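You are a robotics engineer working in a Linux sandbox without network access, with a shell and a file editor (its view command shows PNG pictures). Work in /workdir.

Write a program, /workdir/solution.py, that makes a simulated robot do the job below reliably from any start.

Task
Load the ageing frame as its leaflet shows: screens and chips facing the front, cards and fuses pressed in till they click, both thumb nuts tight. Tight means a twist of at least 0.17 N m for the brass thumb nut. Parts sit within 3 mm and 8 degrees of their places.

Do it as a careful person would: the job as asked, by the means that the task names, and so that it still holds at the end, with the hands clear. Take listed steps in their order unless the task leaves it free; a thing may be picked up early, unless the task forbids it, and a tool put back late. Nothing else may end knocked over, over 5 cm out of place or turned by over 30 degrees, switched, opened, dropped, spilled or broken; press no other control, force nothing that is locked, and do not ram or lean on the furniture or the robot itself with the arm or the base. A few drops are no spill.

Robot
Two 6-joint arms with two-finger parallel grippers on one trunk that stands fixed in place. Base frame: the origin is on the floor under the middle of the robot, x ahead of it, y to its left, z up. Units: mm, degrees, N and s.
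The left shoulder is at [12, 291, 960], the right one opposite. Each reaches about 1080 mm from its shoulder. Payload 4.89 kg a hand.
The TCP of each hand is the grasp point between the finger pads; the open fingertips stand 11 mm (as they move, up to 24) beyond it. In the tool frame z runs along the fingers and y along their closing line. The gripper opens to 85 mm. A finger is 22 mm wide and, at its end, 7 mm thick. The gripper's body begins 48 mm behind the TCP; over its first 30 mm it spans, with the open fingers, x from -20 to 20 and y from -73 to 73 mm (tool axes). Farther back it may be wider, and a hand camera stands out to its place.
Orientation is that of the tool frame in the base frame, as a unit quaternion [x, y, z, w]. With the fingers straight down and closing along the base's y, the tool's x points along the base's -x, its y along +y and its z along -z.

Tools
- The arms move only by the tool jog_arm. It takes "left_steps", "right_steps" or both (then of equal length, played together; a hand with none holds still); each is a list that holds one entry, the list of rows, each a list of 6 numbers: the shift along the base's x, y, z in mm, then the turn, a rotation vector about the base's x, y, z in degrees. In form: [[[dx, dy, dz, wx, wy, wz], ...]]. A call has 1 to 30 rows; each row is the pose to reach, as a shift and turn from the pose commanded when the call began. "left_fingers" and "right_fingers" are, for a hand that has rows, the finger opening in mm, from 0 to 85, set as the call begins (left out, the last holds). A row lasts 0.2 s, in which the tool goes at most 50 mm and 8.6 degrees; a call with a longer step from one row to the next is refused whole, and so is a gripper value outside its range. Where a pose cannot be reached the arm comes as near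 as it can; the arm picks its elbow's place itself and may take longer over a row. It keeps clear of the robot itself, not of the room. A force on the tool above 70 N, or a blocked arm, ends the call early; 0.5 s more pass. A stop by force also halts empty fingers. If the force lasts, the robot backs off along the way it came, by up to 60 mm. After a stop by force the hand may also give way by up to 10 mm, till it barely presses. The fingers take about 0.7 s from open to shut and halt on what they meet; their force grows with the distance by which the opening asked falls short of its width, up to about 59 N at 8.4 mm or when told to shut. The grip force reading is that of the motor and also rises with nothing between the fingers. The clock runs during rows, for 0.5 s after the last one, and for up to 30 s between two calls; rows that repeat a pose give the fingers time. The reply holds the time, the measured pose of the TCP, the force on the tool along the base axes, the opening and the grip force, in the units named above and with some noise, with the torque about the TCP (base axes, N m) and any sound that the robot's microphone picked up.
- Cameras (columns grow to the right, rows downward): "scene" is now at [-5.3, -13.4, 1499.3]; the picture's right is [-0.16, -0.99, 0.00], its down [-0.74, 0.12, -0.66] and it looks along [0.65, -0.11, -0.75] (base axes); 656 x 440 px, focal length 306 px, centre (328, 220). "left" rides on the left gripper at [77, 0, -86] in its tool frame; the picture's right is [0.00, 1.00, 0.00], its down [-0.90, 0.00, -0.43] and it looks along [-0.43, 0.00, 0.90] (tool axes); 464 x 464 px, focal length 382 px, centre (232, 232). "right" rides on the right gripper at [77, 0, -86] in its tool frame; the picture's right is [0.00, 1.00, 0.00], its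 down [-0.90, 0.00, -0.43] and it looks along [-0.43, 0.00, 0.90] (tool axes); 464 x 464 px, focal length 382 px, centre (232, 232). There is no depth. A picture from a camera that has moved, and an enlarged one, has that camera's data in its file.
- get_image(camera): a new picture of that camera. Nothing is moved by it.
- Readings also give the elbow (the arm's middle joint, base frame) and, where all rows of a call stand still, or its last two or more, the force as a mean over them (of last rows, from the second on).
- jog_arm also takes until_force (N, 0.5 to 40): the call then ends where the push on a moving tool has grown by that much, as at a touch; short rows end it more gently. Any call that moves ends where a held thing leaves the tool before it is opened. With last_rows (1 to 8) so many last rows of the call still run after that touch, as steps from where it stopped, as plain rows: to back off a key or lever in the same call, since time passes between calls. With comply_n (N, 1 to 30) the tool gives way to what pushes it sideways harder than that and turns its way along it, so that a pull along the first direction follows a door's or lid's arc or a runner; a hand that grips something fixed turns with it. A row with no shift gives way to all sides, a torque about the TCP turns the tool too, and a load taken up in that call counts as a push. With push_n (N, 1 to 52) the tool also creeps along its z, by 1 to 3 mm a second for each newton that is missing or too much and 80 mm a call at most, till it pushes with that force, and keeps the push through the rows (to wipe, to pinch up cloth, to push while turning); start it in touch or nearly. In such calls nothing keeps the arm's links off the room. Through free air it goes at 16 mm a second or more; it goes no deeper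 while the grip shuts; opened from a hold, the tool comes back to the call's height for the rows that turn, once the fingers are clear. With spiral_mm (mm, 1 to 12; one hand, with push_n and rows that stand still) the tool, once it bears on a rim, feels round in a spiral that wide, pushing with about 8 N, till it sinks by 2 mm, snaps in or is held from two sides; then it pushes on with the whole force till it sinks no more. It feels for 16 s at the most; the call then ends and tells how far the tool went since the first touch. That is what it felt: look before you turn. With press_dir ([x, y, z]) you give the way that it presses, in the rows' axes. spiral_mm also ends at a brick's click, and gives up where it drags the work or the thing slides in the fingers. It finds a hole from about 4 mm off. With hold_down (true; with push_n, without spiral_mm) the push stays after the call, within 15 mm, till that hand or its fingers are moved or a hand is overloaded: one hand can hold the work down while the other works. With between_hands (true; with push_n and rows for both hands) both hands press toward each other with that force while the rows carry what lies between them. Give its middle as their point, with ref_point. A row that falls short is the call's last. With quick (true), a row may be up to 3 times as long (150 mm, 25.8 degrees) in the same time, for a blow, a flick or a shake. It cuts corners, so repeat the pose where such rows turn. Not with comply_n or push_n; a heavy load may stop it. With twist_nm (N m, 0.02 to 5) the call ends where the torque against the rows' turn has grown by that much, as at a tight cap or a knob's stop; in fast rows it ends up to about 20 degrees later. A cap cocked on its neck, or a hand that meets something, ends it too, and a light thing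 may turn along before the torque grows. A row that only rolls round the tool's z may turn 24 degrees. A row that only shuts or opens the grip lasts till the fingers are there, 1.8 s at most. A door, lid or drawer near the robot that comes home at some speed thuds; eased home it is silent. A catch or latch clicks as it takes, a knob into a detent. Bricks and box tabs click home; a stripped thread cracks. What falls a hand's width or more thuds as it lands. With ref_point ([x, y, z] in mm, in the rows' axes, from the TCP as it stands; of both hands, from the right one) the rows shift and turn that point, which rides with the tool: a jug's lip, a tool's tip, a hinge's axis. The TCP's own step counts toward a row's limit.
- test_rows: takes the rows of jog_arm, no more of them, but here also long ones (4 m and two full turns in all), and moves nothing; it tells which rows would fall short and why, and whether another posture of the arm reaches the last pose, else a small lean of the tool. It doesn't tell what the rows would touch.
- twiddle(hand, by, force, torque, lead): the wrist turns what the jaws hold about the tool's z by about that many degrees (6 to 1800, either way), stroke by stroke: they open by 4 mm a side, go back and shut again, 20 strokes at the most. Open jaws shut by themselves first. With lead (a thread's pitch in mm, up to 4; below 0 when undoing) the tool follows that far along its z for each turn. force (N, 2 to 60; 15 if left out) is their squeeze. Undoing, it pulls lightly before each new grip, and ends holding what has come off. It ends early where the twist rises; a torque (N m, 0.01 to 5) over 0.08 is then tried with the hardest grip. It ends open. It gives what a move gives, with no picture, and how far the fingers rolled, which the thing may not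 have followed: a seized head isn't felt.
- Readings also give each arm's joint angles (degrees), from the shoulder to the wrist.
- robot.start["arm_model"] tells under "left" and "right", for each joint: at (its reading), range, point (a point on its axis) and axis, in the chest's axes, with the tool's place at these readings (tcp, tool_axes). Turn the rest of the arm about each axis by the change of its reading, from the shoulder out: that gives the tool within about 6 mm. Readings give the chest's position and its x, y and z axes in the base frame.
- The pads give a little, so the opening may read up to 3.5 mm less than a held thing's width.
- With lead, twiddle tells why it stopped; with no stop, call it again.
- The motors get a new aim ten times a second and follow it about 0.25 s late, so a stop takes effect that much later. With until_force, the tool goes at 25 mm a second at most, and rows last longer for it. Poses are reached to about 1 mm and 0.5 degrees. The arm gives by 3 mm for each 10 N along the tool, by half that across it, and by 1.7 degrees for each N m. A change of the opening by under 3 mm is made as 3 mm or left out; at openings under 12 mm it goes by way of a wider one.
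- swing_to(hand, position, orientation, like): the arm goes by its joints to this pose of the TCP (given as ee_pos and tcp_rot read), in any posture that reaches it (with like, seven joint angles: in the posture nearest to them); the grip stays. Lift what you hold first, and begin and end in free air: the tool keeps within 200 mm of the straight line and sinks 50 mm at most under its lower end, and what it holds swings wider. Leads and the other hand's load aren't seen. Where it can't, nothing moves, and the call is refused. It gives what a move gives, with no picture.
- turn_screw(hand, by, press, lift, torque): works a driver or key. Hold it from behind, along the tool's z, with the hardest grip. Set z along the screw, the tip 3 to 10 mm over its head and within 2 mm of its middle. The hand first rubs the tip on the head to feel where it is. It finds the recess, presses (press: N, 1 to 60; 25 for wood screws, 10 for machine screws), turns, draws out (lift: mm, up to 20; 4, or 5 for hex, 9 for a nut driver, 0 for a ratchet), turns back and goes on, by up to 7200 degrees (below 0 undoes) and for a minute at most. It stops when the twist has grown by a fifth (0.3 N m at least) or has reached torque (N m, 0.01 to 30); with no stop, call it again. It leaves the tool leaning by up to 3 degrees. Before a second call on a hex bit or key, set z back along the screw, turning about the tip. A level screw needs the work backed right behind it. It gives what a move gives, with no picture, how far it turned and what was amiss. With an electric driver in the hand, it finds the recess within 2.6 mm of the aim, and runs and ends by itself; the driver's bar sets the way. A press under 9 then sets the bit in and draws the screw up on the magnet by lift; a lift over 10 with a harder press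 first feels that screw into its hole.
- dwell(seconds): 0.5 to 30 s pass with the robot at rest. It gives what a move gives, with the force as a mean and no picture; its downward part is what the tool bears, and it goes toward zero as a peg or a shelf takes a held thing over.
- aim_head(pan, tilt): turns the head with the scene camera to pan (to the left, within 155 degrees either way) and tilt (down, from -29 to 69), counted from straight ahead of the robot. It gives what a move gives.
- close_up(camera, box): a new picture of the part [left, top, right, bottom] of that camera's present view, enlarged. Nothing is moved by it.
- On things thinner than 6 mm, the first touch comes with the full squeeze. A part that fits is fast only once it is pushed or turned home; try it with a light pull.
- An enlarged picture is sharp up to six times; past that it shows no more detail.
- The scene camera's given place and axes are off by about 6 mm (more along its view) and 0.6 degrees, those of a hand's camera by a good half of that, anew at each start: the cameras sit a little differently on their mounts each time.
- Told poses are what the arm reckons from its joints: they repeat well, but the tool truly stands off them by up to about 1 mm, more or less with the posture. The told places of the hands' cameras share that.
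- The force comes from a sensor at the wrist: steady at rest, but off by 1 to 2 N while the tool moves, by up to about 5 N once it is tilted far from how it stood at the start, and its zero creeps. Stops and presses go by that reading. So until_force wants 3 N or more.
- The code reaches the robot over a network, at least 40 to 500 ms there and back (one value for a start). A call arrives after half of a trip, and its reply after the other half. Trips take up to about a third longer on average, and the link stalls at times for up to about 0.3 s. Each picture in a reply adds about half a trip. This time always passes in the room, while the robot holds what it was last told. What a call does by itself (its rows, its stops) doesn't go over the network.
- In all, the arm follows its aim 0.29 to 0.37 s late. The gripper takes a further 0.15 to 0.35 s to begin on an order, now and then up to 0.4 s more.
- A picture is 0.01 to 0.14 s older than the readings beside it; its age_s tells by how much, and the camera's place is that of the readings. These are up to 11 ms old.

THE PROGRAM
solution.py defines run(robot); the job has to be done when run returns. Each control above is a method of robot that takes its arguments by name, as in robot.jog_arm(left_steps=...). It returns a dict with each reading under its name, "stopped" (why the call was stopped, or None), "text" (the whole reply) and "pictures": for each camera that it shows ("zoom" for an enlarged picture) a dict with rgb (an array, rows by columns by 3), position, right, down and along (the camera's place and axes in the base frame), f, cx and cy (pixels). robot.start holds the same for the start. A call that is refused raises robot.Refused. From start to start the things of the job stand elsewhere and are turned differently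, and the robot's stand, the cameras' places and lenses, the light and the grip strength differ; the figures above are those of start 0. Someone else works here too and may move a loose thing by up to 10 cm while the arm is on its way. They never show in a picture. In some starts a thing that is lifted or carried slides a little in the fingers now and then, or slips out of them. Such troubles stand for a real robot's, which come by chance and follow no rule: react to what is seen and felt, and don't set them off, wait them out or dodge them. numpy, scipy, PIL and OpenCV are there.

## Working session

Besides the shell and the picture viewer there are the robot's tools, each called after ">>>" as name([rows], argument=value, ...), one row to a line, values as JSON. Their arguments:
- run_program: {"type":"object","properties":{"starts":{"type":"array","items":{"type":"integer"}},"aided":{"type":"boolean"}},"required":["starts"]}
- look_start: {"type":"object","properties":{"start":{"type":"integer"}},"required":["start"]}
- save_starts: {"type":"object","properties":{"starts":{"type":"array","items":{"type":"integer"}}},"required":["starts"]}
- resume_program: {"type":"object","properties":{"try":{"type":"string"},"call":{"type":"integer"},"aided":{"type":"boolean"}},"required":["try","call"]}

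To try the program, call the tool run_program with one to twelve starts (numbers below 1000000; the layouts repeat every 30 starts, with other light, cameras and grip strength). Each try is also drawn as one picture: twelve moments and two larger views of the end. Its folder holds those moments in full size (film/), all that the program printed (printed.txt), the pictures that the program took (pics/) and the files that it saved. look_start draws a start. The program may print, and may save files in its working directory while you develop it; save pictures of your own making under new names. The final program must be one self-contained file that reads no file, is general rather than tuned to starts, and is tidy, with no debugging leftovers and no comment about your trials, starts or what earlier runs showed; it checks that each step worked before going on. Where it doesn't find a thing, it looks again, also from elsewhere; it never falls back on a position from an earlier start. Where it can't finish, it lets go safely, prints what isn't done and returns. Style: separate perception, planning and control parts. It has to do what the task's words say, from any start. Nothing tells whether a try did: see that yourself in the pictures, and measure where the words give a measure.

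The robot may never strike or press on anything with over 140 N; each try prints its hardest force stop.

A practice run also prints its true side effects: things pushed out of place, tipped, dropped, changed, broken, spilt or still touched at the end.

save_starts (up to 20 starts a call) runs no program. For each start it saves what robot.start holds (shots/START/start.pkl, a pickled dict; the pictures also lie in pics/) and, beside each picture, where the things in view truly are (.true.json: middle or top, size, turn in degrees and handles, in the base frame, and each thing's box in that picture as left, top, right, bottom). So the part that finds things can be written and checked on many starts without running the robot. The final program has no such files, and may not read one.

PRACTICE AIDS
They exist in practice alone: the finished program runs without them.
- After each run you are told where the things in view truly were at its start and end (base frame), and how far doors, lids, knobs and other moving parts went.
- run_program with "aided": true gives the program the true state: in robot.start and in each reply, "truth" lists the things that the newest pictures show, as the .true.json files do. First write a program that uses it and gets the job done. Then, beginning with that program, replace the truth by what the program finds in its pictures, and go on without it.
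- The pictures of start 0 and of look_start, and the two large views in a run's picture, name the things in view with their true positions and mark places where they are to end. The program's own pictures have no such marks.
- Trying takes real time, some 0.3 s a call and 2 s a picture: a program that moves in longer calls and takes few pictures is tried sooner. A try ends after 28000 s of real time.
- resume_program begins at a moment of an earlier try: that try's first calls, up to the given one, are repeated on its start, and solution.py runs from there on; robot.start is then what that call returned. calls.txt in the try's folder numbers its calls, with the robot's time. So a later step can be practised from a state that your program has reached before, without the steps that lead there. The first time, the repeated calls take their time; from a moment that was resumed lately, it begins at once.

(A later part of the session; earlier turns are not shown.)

```bash
cd /workdir && wc -l src/*.py && cat build.py
```

```text
   164 src/10_geometry.py
   146 src/20_kit.py
   256 src/30_outline.py
   266 src/40_finding.py
   167 src/45_bench.py
    69 src/50_kinematics.py
   127 src/52_grips.py
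    40 src/55_routes.py
   164 src/57_planner.py
   146 src/70_control.py
   205 src/74_station.py
   286 src/76_trip.py
    68 src/80_job.py
  2104 total
import glob,sys
def source(dev=True):
    s='\n\n'.join(open(f).read() for f in sorted(glob.glob('/workdir/src/*.py')))
    if dev: return s+'\n\n'+open('/workdir/dev_wrap.py').read()
    return ''.join(l for l in s.splitlines(True) if not l.rstrip().endswith('#dev'))
if __name__=='__main__':
    final='--final' in sys.argv
    s=source(not final)
    for extra in sys.argv[1:]:
        if not extra.startswith('--'): s+='\n\n'+open(extra).read()
    open('/workdir/solution.py','w').write(s); compile(s,'solution.py','exec'); print(len(s.splitlines()),'lines')
```

```bash
cd /workdir && cat src/80_job.py src/76_trip.py
```

```text
# ======================================================================================================
# The job
# ======================================================================================================

class Job:
    MOVES_PER_SEAT, ROUNDS = 20, 3

    def __init__(self, robot):
        self.station = Station(robot)
        self.seats = leaflet_steps()

    def next_move(self, seat):
        """Plans the next move for a seat, after a new look at the bench if a part is missing or nothing suits."""
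        station = self.station
        for second_look in (False, True):
            if second_look or (station.bench.missing() and not station.bench.surveyed):
                station.survey()
            move = station.planner.plan(seat)
            doubtful = [move.thing] if move else station.bench.loose(seat.kind)
            for thing in doubtful:
                if thing.lies and not thing.studied:
                    station.study(thing)
                    return None
            if move:
                return move
        raise Trouble(f"no part for {seat.name} was found within reach")

    def fill(self, seat):
        for _ in range(self.MOVES_PER_SEAT):
            dump_state(self)  #dev
            move = self.next_move(seat)
            dump_state(self)  #dev
            try:
                if move:
                    log('MOVE', seat.name, 'seat' if move.seat else ('rest', show(self.station, move.target)), move.arm.side, move.grip.label, move.cost, 'from', show(self.station, move.thing.pose))  #dev
                    Trip(self.station, move).run()
            except Mishap as mishap:
                print(f"{seat.name}: {mishap}")
                log('MISHAP', seat.name, str(mishap))  #dev
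            if seat.thing:
                return
        raise Trouble(f"{seat.name} couldn't be fitted")

    def run(self):
        try:
            if self.station.bench is None:
                self.station.set_up()
            for _ in range(self.ROUNDS):
                for seat in self.seats:
                    if not seat.thing:
                        self.fill(seat)
                self.station.review(self.seats)
                if all(seat.thing for seat in self.seats):
                    break
        finally:
            self.station.park(self.station.arms)


def run(robot):
    robot = Logged(robot)  #dev
    job = Job(robot)
    try:
        job.run()
    except (Trouble, robot.Refused) as trouble:
        print(f"Stopped: {trouble}")
        log('STOPPED', str(trouble))  #dev
    undone = [seat.name for seat in job.seats if not seat.thing]
    print("Not done: " + ", ".join(undone) if undone else "The frame is loaded.")
class Mishap(Exception):
    """A move went wrong, or doesn't suit any more; the job looks again and plans anew."""


class Trip:
    """Carries out one move: takes the part, brings it to its target and leaves it there."""

    TIGHT = 0.25
    RETRY_SHIFTS = ((0, 0), (0, 0), (0.9, 0), (-0.9, 0), (0, 0.9), (0, -0.9))

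    def __init__(self, station, move):
        self.station, self.bench, self.planner = station, station.bench, station.planner
        self.thing, self.kind, self.arm, self.grip = move.thing, move.thing.kind, move.arm, move.grip
        self.target, self.seat = move.target, move.seat
        self.camera = station.cameras[self.arm]
        self.held = None

    def run(self):
        self.station.call_up(self.arm)
        self.sight()
        origin = self.thing.pose
        try:
            self.take()
            if self.seat and self.set_in():
                self.let_go()
                self.confirm()
            elif self.seat or not self.put_down(self.target):
                self.put_down(origin)
                self.fail("it didn't go in")
        finally:
            if self.held is not None:
                self.abandon()

    def fail(self, reason):
        self.thing.failed.append(self.grip)
        raise Mishap(reason)

    def go_to_sighting(self, pose):
        place, opening = self.planner.sighting(self.arm, pose @ self.grip.pose, self.kind)
        return self.station.travel(self.arm, place, opening or self.grip.opening)

    def sight(self):
        """Looks at the part from near its grip, and makes sure that the grip still suits."""
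        if not self.go_to_sighting(self.thing.pose):
            self.fail("there is no way to it")
        if not self.station.inspect(self.camera, self.thing):
            raise Mishap("it isn't there any more")
        obstacles = self.bench.obstacles([self.thing], unknown=True)
        pose = raised(self.thing.pose, 0.8 * self.grip.by_touch)
        if self.planner.holding_cost(self.arm, self.grip, pose, obstacles) == np.inf:
            raise Mishap("the grip doesn't suit")

    def take(self):
        arm, grip, thing = self.arm, self.grip, self.thing
        tool = thing.pose @ grip.pose
        if not self.station.travel(arm, over(tool, 30), grip.opening):
            self.fail("there is no way to it")
        arm.settle(over(tool, 30))
        thing.views = []
        for height, stride in ((6, 4.0), (-2.5 * grip.by_touch, 1.0)):
            if arm.feel(over(arm.pose, over(tool, height)[2, 3] - arm.pose[2, 3]), 4, stride):
                break
        short = arm.pose[2, 3] - tool[2, 3]
        gripped = short < 1.5 and grip.least_width < arm.set_fingers(0) < grip.width + 2.0
        slack = inverse(arm.pose) @ tool
        log('take', short, arm.width, slack[:3, 3], rotvec_of(slack))  #dev
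        if not gripped:
            self.let_go()
            thing.studied = False
            self.fail("the fingers didn't get hold of it")
        self.held = nudge(np.r_[slack[:3, 3], rotvec_of(slack)] * (1, 0, 1, 0, 1, 0)) @ inverse(grip.pose)
        self.lift(14)

    @property
    def part(self):
        """The held part's pose."""
        return self.arm.pose @ self.held

    def height_over(self, pose):
        return self.part[2, 3] - pose[2, 3]

    def lift(self, height):
        self.arm.ease()
        self.arm.move(raised(self.arm.pose, height), 4)
        self.check_hold()

    def check_hold(self):
        if self.arm.width < self.grip.least_width:
            self.thing.pose = self.part
            self.bench.lose(self.thing)
            self.held = None
            self.arm.ease()
            self.arm.move(raised(self.arm.pose, 40), 10, self.grip.opening)
            raise Mishap("it slipped out of the fingers")

    def hover_height(self, pose, entry):
        """The least height over a pose at which the hand and the part have room to move sideways."""
        solids = hand_solids(self.arm.width) + carried(self.held, self.kind.bulk)
        obstacles = self.bench.obstacles([self.thing])
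        for height in entry + np.arange(8, 60, 6):
            if clearance(carried(raised(pose, height) @ inverse(self.held), solids), obstacles) >= 6.0:
                return height
        return entry + 8

    def bring(self, pose, height):
        """Carries the part to a height over a pose. Tells whether it arrived."""
        tool = raised(pose, height) @ inverse(self.held)
        arrived = (length(step_between(self.arm.pose, tool)) < 6
                   or self.station.travel(self.arm, tool, stride=35, load=carried(self.held, self.kind.bulk),
                                          but=[self.thing]))
        self.check_hold()
        return arrived

    def look_in_hand(self):
        """Measures how the part sits in the fingers. Gives the hand's picture."""
        arm, thing = self.arm, self.thing
        thing.pose = self.part
        points = surroundings(thing, 14)
        views = [self.camera.look(points), self.station.scene.look(points, 1.3)]
        fit = held_pose(views, self.kind, arm.pose, self.held, self.grip.width, self.bench.obstacles([thing]))
        log('in hand', fit.values, fit.support, fit.count, 'truth', truth_off(self.station, thing))  #dev
        if fit.support > 0.4:
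            thing.pose, self.held = fit.pose, inverse(arm.pose) @ fit.pose
        return views[0]

    def approach(self, pose, entry):
        """Lines the part up over a pose and lowers it till it touches. Tells whether it got there."""
        arm, bench = self.arm, self.bench
        hover = self.hover_height(pose, entry)
        if not self.bring(pose, hover):
            return False
        view = self.look_in_hand()
        if self.kind is FUSE or self.kind in CARDS:
            frame = frame_as_seen(view, bench.frame, [each for thing in bench.things for each in thing.solids()])
            log('frame as seen', frame.values, frame.support, frame.count)  #dev
            if frame.support > 0.7 and frame.count > 40:
                pose = frame.pose @ inverse(bench.frame) @ pose
        arm.settle(raised(pose, hover) @ inverse(self.held))
        log('above', show(self.station, self.part))  #dev
        for height, stride in ((entry + 2.5, 3.0), (-3.0, 1.0)):
            if arm.feel(raised(arm.pose, height - self.height_over(pose)), 4, stride):
                break
        log('contact', show(self.station, self.part))  #dev
        self.check_hold()
        return True

    def back_out(self, pose, entry):
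        self.lift(max(self.hover_height(pose, entry) - self.height_over(pose), 3.0))

    def lies_at(self, pose, height):
        """Whether a new look shows the held part in line with a pose, and no higher over it than this."""
        self.look_in_hand()
        off = step_between(pose, self.part)
        log('lies at', off)  #dev
        return length(off[:2]) < 2.5 and -2.5 < off[2] < height and length(off[3:]) < 6.0

    @property
    def clicked(self):
        return self.station.link.clicked

    def set_in(self):
        """Brings the part home in its seat. Tells whether it went in."""
        drive = self.push_in if self.seat.clicks else self.screw_down if self.kind is NUT else self.slip_in
        self.station.link.clicked = False
        for aside in self.RETRY_SHIFTS:
            if self.approach(shift(*self.bench.frame[:3, :2] @ aside) @ self.target, self.seat.entry):
                if drive(self.target, self.seat.entry):
                    return True
            self.back_out(self.target, self.seat.entry)
        return False

    def push_in(self, pose, entry):
        """Pushes a card or a fuse into its socket. Tells whether it is in, with or without its click."""
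        arm = self.arm
        for force, highest in ((12, entry + 3.0), (26, entry + 0.3), (40, entry)):
            if not self.clicked and self.height_over(pose) < highest:
                arm.shove(force, self.height_over(pose))
                log('push', force, show(self.station, self.part))  #dev
        arm.ease()
        log('eased', show(self.station, self.part))  #dev
        self.check_hold()
        return self.clicked or (self.height_over(pose) < entry - 2.5 and self.lies_at(pose, entry - 2.5))

    def find_opening(self, pose, entry):
        """If the part bears on the rim of its hole or slot: pushes lightly, and then feels round for it."""
        for options in ({}, {"spiral_mm": 2.5}):
            if entry - 2.5 < self.height_over(pose) < entry + 3.0:
                self.arm.press(10, **options)
                self.arm.ease()
                log('opening', options, show(self.station, self.part))  #dev
                self.check_hold()

    def slip_in(self, pose, entry):
        """Lets a part down onto its pins or into its slot. Tells whether it is down."""
        self.find_opening(pose, entry)
        if self.height_over(pose) > 1.5:
            self.arm.feel(raised(self.arm.pose, -3 - self.height_over(pose)), 8, 1.0)
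            log('deeper', show(self.station, self.part))  #dev
            self.check_hold()
        return self.lies_at(pose, 2.0)

    def screw_down(self, pose, entry):
        """Runs a nut down its stud. Tells whether it is tight; if it isn't, it is in the fingers again."""
        arm = self.arm
        self.find_opening(pose, entry)
        height = self.height_over(pose)
        if height > entry - 2.5:
            return False
        for _ in range(6):
            reply = arm.twiddle(1800, self.TIGHT, THREAD_PITCH)
            height = max(height - THREAD_PITCH * reply["fingers rolled"] / 360, 0.0)
            log('twiddle', reply['stopped'], height, show(self.station, self.part))  #dev
            if "torque asked for" in (reply["stopped"] or "") and height < 2.5:
                return True
            if self.height_over(pose) > height + 1.5:
                arm.feel(raised(arm.pose, height - self.height_over(pose)), 5, 2.0)
        for _ in range(4):
            arm.twiddle(-1800, 2 * self.TIGHT, -THREAD_PITCH)
            if arm.width < self.grip.width + 2.5:
                return False
        self.let_go()
        raise Trouble("a thumb nut neither tightens nor comes off")

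    def put_down(self, pose):
        """Leaves the part at a rest, or where it came from. Tells whether it did."""
        entry = (6.6 if self.kind is FUSE else 8.0) if stands_in_holder(self.kind, pose) else 0.0
        for _ in range(3):
            if self.approach(pose, max(entry, 4.0)) and (self.slip_in(pose, entry) if entry else True):
                self.thing.pose = self.bench.settled(self.kind, self.part)
                self.thing.studied = self.height_over(pose) < 1.5 and not self.seat
                if isinstance(self.grip, Pinch):
                    self.thing.pose, self.thing.studied = self.bench.laid_flat(self.kind, self.part), False
                self.thing.failed = []
                self.let_go()
                return True
            self.back_out(pose, entry)
        return False

    def abandon(self):
        """Sets the part down on whatever is under it."""
        self.arm.ease()
        self.arm.feel(raised(self.arm.pose, self.bench.height - 2 - self.part[2, 3]), 5, 3.0)
        self.thing.pose, self.thing.studied = self.part, False
        self.let_go()

    def let_go(self):
        self.arm.ease()
        self.arm.set_fingers(self.grip.opening)
        self.held = None
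        self.arm.move(over(self.arm.pose, 25), 6)

    def press_home(self):
        """Presses on the part's top with the shut fingers till it clicks. Tells whether it is home."""
        arm, pose = self.arm, self.thing.pose @ shift(z=self.kind.height)
        grip = self.planner.press_grip(arm, self.thing, [pose])
        if grip is None or not self.station.travel(arm, raised(pose, 20) @ grip.pose, 0):
            return False
        arm.settle(raised(pose, 15) @ grip.pose)
        home = (self.target @ shift(z=self.kind.height) @ grip.pose)[2, 3]
        if arm.feel(raised(arm.pose, home - 2 - arm.pose[2, 3]), 5, 1.5):
            for force in (26, 40, 40):
                if not self.clicked:
                    arm.shove(force, 5.0)
            arm.ease()
        proud = arm.pose[2, 3] - home
        log('pressed home', self.clicked, proud)  #dev
        arm.move(raised(arm.pose, 25), 6)
        return self.clicked or abs(proud) < 1.0

    def confirm(self):
        """Looks whether the part sits in its seat, and presses it home if it hasn't clicked yet."""
        thing = self.thing
        thing.pose = self.target
        self.go_to_sighting(self.target)
        fit = self.station.seated_pose(self.camera.look(surroundings(thing, 16)), thing, self.target)
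        off = step_between(self.target, fit.pose)
        log('seated', show(self.station, fit.pose), fit.support, truth_near(self.station, thing))  #dev
        unclicked = self.seat.clicks and not self.clicked
        if fit.support < (0.72 if unclicked else 0.45):
            self.bench.lose(thing)
            raise Mishap("it isn't in its seat")
        thing.pose = fit.pose
        if not (sits_at(raised(self.target, off[2]), fit.pose) and self.press_home() if unclicked
                else sits_at(self.target, fit.pose)):
            self.fail("it doesn't sit right")
        thing.pose, thing.fitted, self.seat.thing = self.target, True, thing
```

```bash
cd /workdir && cat src/70_control.py src/74_station.py
```

```text
# ======================================================================================================
# Control
# ======================================================================================================

class Trouble(Exception):
    """Something that the job can't get past."""


class Link:
    """The robot's controls, with its newest readings. clicked tells that a catch was heard to take, and still holds."""

    def __init__(self, robot):
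        self.robot, self.readings = robot, dict(robot.start)
        self.clicked = False

    def call(self, control, **arguments):
        reply = getattr(self.robot, control)(**arguments)
        self.readings.update(reply)
        heard = " ".join(line for line in reply["text"].splitlines() if line.startswith("heard"))
        for sound in re.findall("snap|click|pop", heard):
            self.clicked = sound != "pop"
        return reply


class Arm:
    """One arm. bias corrects its told poses, so that both arms agree on where the frame is."""

    RUN_UP = np.array([3.0, 3.0, 3.0, 1.2, 1.2, 1.2])

    def __init__(self, link, side):
        self.link, self.side = link, side
        self.chain = Chain(link.readings, side)
        self.bias = np.eye(4)
        self.bumps = 0

    def reading(self, name):
        return np.array(self.link.readings[f"{self.side}_{name}"], float)

    @property
    def pose(self):
        pose = shift(*self.reading("ee_pos"))
        pose[:3, :3] = Rotation.from_quat(self.reading("tcp_rot")).as_matrix()
        return self.bias @ pose

    @property
    def width(self):
        return float(self.reading("grip_width"))

    def solids(self):
        joints = self.reading("joint angles")[self.chain.used]
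        return carried(self.pose, hand_solids(self.width)) + self.chain.solids(joints)

    def play(self, poses, opening=None, **options):
        """Runs through poses, one row each, and gives the last reply."""
        if opening is not None:
            options[f"{self.side}_fingers"] = round(float(np.clip(opening, 0, WIDE_OPEN)), 1)
        origin = self.pose
        for first in range(0, len(poses), 30):
            part = poses[first:first + 30]
            rows = [step_between(origin, pose).round(3).tolist() for pose in part]
            reply = self.link.call("jog_arm", **{f"{self.side}_steps": [rows]}, **options)
            origin = part[-1]
            if reply["stopped"] or length(step_between(self.pose, origin)) > 20:
                break
        return reply

    def follow(self, poses, opening=None):
        """Runs through poses in free air. Tells whether it arrived."""
        reply = self.play(poses + poses[-1:], opening)
        self.bumps += bool(reply["stopped"])
        if reply["stopped"] and self.bumps > 3:
            raise Trouble("the arm keeps running into something")
        return not reply["stopped"] and length(step_between(self.pose, poses[-1])) < 5.0

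    def move(self, pose, stride, opening=None):
        return self.follow(paced([self.pose, pose], stride), opening)

    def settle(self, pose):
        """Comes to a pose as exactly as it can. The arm skips or rounds very short steps, so it takes a run-up."""
        for _ in range(3):
            self.follow(paced([self.pose, stepped(pose, self.RUN_UP)], 8.0) + [pose])
            miss = step_between(self.pose, pose)
            log('settle', miss)  #dev
            if length(miss[:2]) < 0.3 and length(miss[3:]) < 0.4:
                break

    def feel(self, pose, force, stride):
        """Moves straight to a pose, but stops at a touch. Tells whether it was stopped."""
        return bool(self.play(paced([self.pose, pose], stride), until_force=force)["stopped"])

    def shove(self, force, travel):
        """Pushes straight down till the force is reached, on something that may give by so much.

        The arm gives more along the tool than across it, so its aim leans a little the way of the tool.
        """
        along = self.pose[:3, 2]
        way = -Z - 0.5 * along * along[2]
        self.feel(shift(*way / -way[2] * (max(travel, 0) + force / 2 + 4)) @ self.pose, force, force / 16)

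    def press(self, force, way=(0, 0, 0), **options):
        """Pushes straight down with a force, and keeps that up along a way. The push stays till ease is called."""
        rows = [self.pose] * 3 + paced([self.pose, shift(*way) @ self.pose], 3.0)
        self.play(rows, push_n=force, press_dir=[0, 0, -1], **options)

    def ease(self):
        """Takes a push back."""
        for _ in range(3):
            if self.reading("ft_force")[2] > 5.0:
                self.press(2)

    def twiddle(self, by, torque, lead):
        return self.link.call("twiddle", hand=self.side, by=by, force=20, torque=torque, lead=lead)

    def set_fingers(self, opening):
        self.play([self.pose], opening)
        return self.width


class Camera:
    """The scene camera, or the one on an arm. mount corrects its told place."""

    def __init__(self, link, name, arms, arm=None):
        self.link, self.name, self.arms, self.arm = link, name, arms, arm
        self.whole = View(link.readings["pictures"][name])
        self.seat = inverse(arm.pose) @ self.whole.told if arm else self.whole.told
        self.mount = None

    def look(self, points=None, margin=1.0, tiles=1):
        """A new picture. With points it is enlarged round them; it may be put together from tiles x tiles."""
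        pose = self.arm.pose @ self.seat if self.arm else self.seat
        size, zoom, middle = self.whole.size, 1.0, self.whole.centre
        if points is not None:
            pixels = self.whole.project(points, pose if self.mount is None else pose @ self.mount) + 0.5
            zoom = min(6.0 / tiles, float(np.min(size / (margin * np.ptp(pixels, axis=0) + 1))))
            middle = (pixels.min(0) + pixels.max(0)) / 2
        if max(zoom, 1.0) * tiles < 1.15:
            picture = self.link.call("get_image", camera=self.name)["pictures"][self.name]
        else:
            extent = size / max(zoom, 1.0)
            corner = np.clip(middle - extent / 2, 0, size - extent)
            boxes = [np.r_[corner + extent * cell / tiles, corner + extent * np.add(cell, 1) / tiles]
                     for cell in itertools.product(range(tiles), repeat=2)]
            picture = stitched([self.link.call("close_up", camera=self.name, box=each.round(3).tolist())
                                ["pictures"]["zoom"] for each in boxes])
        return View(picture, self.mount, [solid for arm in self.arms for solid in arm.solids()],
                    self.arm.bias if self.arm else None)
class Station:
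    """The robot at the bench: it takes its hands about, and keeps what is known of the bench up to date."""

    def __init__(self, robot):
        self.link = Link(robot)
        self.arms = [Arm(self.link, side) for side in ("right", "left")]
        self.scene = Camera(self.link, "scene", self.arms)
        self.cameras = {arm: Camera(self.link, arm.side, self.arms, arm) for arm in self.arms}
        self.bench = self.planner = None

    def travel(self, arm, pose, opening=None, load=(), but=(), stride=45.0):
        """Takes a hand to a pose, over whatever is in the way. Tells whether it arrived."""
        carrying = hand_solids(arm.width) + list(load) + ([] if opening is None else hand_solids(opening))
        obstacles = self.bench.obstacles(but, unknown=True) if self.bench else []
        route = find_route(arm.chain, arm.pose, pose, carrying, obstacles)
        if route is None:
            log('NO ROUTE', arm.side, pose[:3, 3])  #dev
            return False
        up, across, down = paced(route[0], 20.0), paced(route[1], stride), paced(route[2], 20.0)
        if opening and clearance(carried(arm.pose, hand_solids(opening)), obstacles) < 10 and opening > arm.width + 3:
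            return arm.follow(up) and arm.follow(across + across[-1:] + down, opening)
        return arm.follow(up + up[-1:] + across + across[-1:] + down, opening)

    def park(self, arms):
        for arm in arms:
            pose = shift(380, np.copysign(400, arm.chain.points[0, 1]), 1100) @ FINGERS_DOWN
            if length(step_between(arm.pose, pose)) > 10 and not self.travel(arm, pose):
                arm.move(raised(arm.pose, 80), 15)
                self.travel(arm, pose)

    def call_up(self, arm):
        """Makes an arm ready for work, with the other one out of its way."""
        self.park([other for other in self.arms if other is not arm])
        if self.cameras[arm].mount is None:
            fit = self.calibrate(arm, self.socket_views(arm), (1, 1, 0.7, 0.15))
            arm.bias = self.bench.frame @ inverse(fit.pose)

    def socket_views(self, arm):
        """Pictures of the frame's sockets from several sides."""
        camera, frame, views = self.cameras[arm], self.bench.frame, []
        for x, spin, least_lean, distance in ((-70, 0, 0, 200), (80, 0, 0, 200), (6, 90, 0, 250), (6, 180, 25, 210),
                                              (-70, 180, 0, 200), (80, 180, 0, 200)):
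            for lean in range(least_lean, 41, 10):
                pose = viewpoint(arm.chain, camera.seat, carry(frame, (x, 43, 0)), yaw_of(frame) + spin, lean, distance)
                if arm.chain.solve(pose) is not None and self.travel(arm, pose, WIDE_OPEN):
                    views.append(camera.look())
                    break
        return views

    def calibrate(self, arm, views, frame_spread):
        """Finds the place of an arm's camera, and the frame as that arm reckons."""
        hiding = carried(self.bench.frame, STUDS) + [solid for thing in self.bench.things for solid in thing.solids()]
        fit, self.cameras[arm].mount = calibrate_on_frame(views, self.bench.frame, frame_spread, (4, 0.5), hiding)
        log('calibrated', arm.side, fit.pose[:3, 3], yaw_of(fit.pose), fit.values, fit.support)  #dev
        return fit

    def feel_top(self, arm, spot):
        """Height of a surface, by a light touch with the shut fingers; None if it isn't near where it was seen."""
        tool = spot @ FINGERS_DOWN @ shift(z=-tip_reach(0))
        if not self.travel(arm, raised(tool, 40), 0):
            return None
        arm.set_fingers(0)
        touched = arm.feel(raised(tool, 6), 4, 4.0) or arm.feel(raised(tool, -4), 4, 1.0)
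        if touched:
            arm.press(6)
        off = arm.pose[2, 3] - tool[2, 3]
        log('feel top', touched, off)  #dev
        arm.move(raised(arm.pose, 30), 8)
        return spot[2, 3] + off if touched and abs(off) < 2.5 else None

    def set_up(self):
        """Finds the frame, first with the scene camera and then with a hand's, and calibrates both on it."""
        self.park(self.arms)
        view = self.scene.look()
        frame, score = find_frame([view], view.on_plane(view.centre, BENCH_HEIGHT + FRAME_HEIGHT), 399,
                                  range(-90, 91, 3), 3.0)
        view = self.scene.look(carry(frame, FRAME_BODY), 1.25)
        rough, score = find_frame([view], frame[:3, 3], 24, yaw_of(frame) + np.arange(-4, 4.1), 1.5)
        log('frame', rough[:3, 3], yaw_of(rough), score)  #dev
        if score < 0.5:
            raise Trouble("the frame wasn't found")
        self.bench = bench = Bench(rough)
        self.planner = Planner(bench, self.arms)
        views = self.socket_views(self.arms[0])
        bench.frame, _ = find_frame(views, rough[:3, 3], 39, yaw_of(rough) + np.arange(-2, 2.1), 1.5)
        fit = self.calibrate(self.arms[0], views, (10, 10, 3, 1.5))
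        if fit.support < 0.6:
            raise Trouble("the frame's sockets weren't made out")
        bench.frame = fit.pose
        top = self.feel_top(self.arms[0], bench.frame @ shift(0, -45))
        if top is not None:
            bench.frame = raised(bench.frame, top - bench.frame[2, 3])
            bench.frame = self.calibrate(self.arms[0], views, (3, 3, 0.05, 1.0)).pose
        apart = (bench.frame - rough)[:3, 3] @ view.told[:3, :3]
        _, self.scene.mount = calibrate_on_frame([view], bench.frame, (0.01,) * 4, (6, 0.6),
                                                 carried(bench.frame, STUDS), apart)

    def survey(self):
        """Finds the loose parts anew with the scene camera, and those that it misses with a hand's."""
        self.park(self.arms)
        bench = self.bench
        view = self.scene.look(carry(bench.ground, bench.AREA), tiles=2)
        if bench.leaflet is None:
            bench.leaflet = find_leaflet(view, bench)
        bench.update(view, [kind for kind in KINDS if kind is not FUSE])
        if bench.fuse_rack is None:
            self.locate_fuse_rack(view)
        bench.update(view, [FUSE])
        self.search()
        bench.surveyed = True

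    def locate_fuse_rack(self, view):
        """Looks closely at the places where the scene camera shows something like the fuses' rack."""
        bench = self.bench
        for rough in fuse_rack_candidates(view, bench):
            views = []
            for spins in ((0, 180), (90, -90)):
                camera = self.look_at(rough[:3, 3], 230, spins)
                if camera:
                    views.append(camera.look())
            fit, holders = refine_fuse_rack(views, rough, bench.obstacles())
            log('rack', bench.local(fit.pose[:3, 3]), fit.values, fit.support, holders)  #dev
            if fit.support + 0.1 * holders > 1.0:
                bench.fuse_rack = fit.pose
                return

    def look_at(self, point, distance, spins=(0, 90, -90, 180)):
        """Brings a hand's camera to bear on a point, and gives that camera, or None."""
        seats = {arm: camera.seat for arm, camera in self.cameras.items()}
        for arm, pose in self.planner.lookouts(point, distance, spins, seats):
            self.call_up(arm)
            if self.travel(arm, pose, WIDE_OPEN):
                return self.cameras[arm]
        return None

    def search(self):
        """Looks over the bench with a hand's camera till no part is missing."""
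        bench = self.bench
        spots = sorted(carry(bench.ground, box((-260, -20, 220), (-110, 110), [0])),
                       key=lambda spot: length(spot - bench.last_loss))
        for spins, spot in itertools.product(((0, 90, -90, 180), (180, -90, 90)), spots):
            if not bench.missing():
                break
            log('search', [kind.name for kind in bench.missing()], bench.local(spot))  #dev
            camera = self.look_at(spot, 380, spins)
            if camera:
                bench.update(camera.look(tiles=2), bench.missing())

    def inspect(self, camera, thing):
        """Takes a close picture of a part and corrects its pose by it. Tells whether it was there."""
        bench, kind = self.bench, thing.kind
        view = camera.look(surroundings(thing, 16))
        hiding = bench.obstacles([thing])
        fit = resting_pose([view], kind, thing.pose, hiding)
        together = None
        if thing.views and fit.support > 0.4 and length(carry(fit.pose, kind.middle) - thing.middle) < 4:
            together = resting_pose([view] + thing.views[-2:], kind, fit.pose, hiding)
        if together and together.support > 0.8 * fit.support:
            fit = together
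        elif thing.views:
            thing.views, thing.studied = [], False
        log('inspect', kind.name, len(thing.views), show(self, fit.pose), 'moved', step_between(thing.pose, fit.pose), fit.support, fit.count)  #dev
        if fit.support < 0.5:
            bench.lose(thing)
            bench.update(camera.look(tiles=2))
            return False
        thing.pose = bench.settled(kind, fit.pose)
        if thing.lies:
            thing.views.append(view)
        bench.note_holder(thing)
        return True

    def study(self, thing):
        """Looks at a lying part from two sides, since it may lean on something."""
        for spins in ((0, 180), (90, -90)):
            camera = self.look_at(thing.middle, 200, spins)
            if camera and not self.inspect(camera, thing):
                return
        thing.studied = True

    def seated_pose(self, view, thing, pose):
        """Fits a part near the pose where it should sit."""
        return refine_part([view], thing.kind, pose, pose @ shift(*thing.kind.middle), (3, 2, 3, 2, 4, 1.5),
                           self.bench.obstacles([thing]))

    def review(self, seats):
        """Looks the filled seats over, closely where there is a doubt. Empties those whose part is out of place."""
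        bench = self.bench
        self.park(self.arms)
        overview = self.scene.look(carry(bench.frame, block(0, 0, *2 * np.array(FRAME_HALF), (0, 70))), 1.1)
        for seat in seats:
            thing = seat.thing
            fit = self.seated_pose(overview, thing, thing.pose)
            log('review', seat.name, step_between(thing.pose, fit.pose), fit.support, fit.count, bench.agreement(overview, thing))  #dev
            for spins in ((0, 180), (90, -90), (180, 0)):
                if fit.support > 0.45 and sits_at(thing.pose, fit.pose):
                    break
                camera = self.look_at(thing.middle, 220, spins)
                if camera:
                    fit = self.seated_pose(camera.look(surroundings(thing, 16)), thing, thing.pose)
                    log('  closely', step_between(thing.pose, fit.pose), fit.support, fit.count)  #dev
            if fit.count > 40 and not (fit.support > 0.45 and sits_at(thing.pose, fit.pose)):
                print(f"{seat.name}: it is out of place")
                seat.thing = None
                bench.lose(thing)
```

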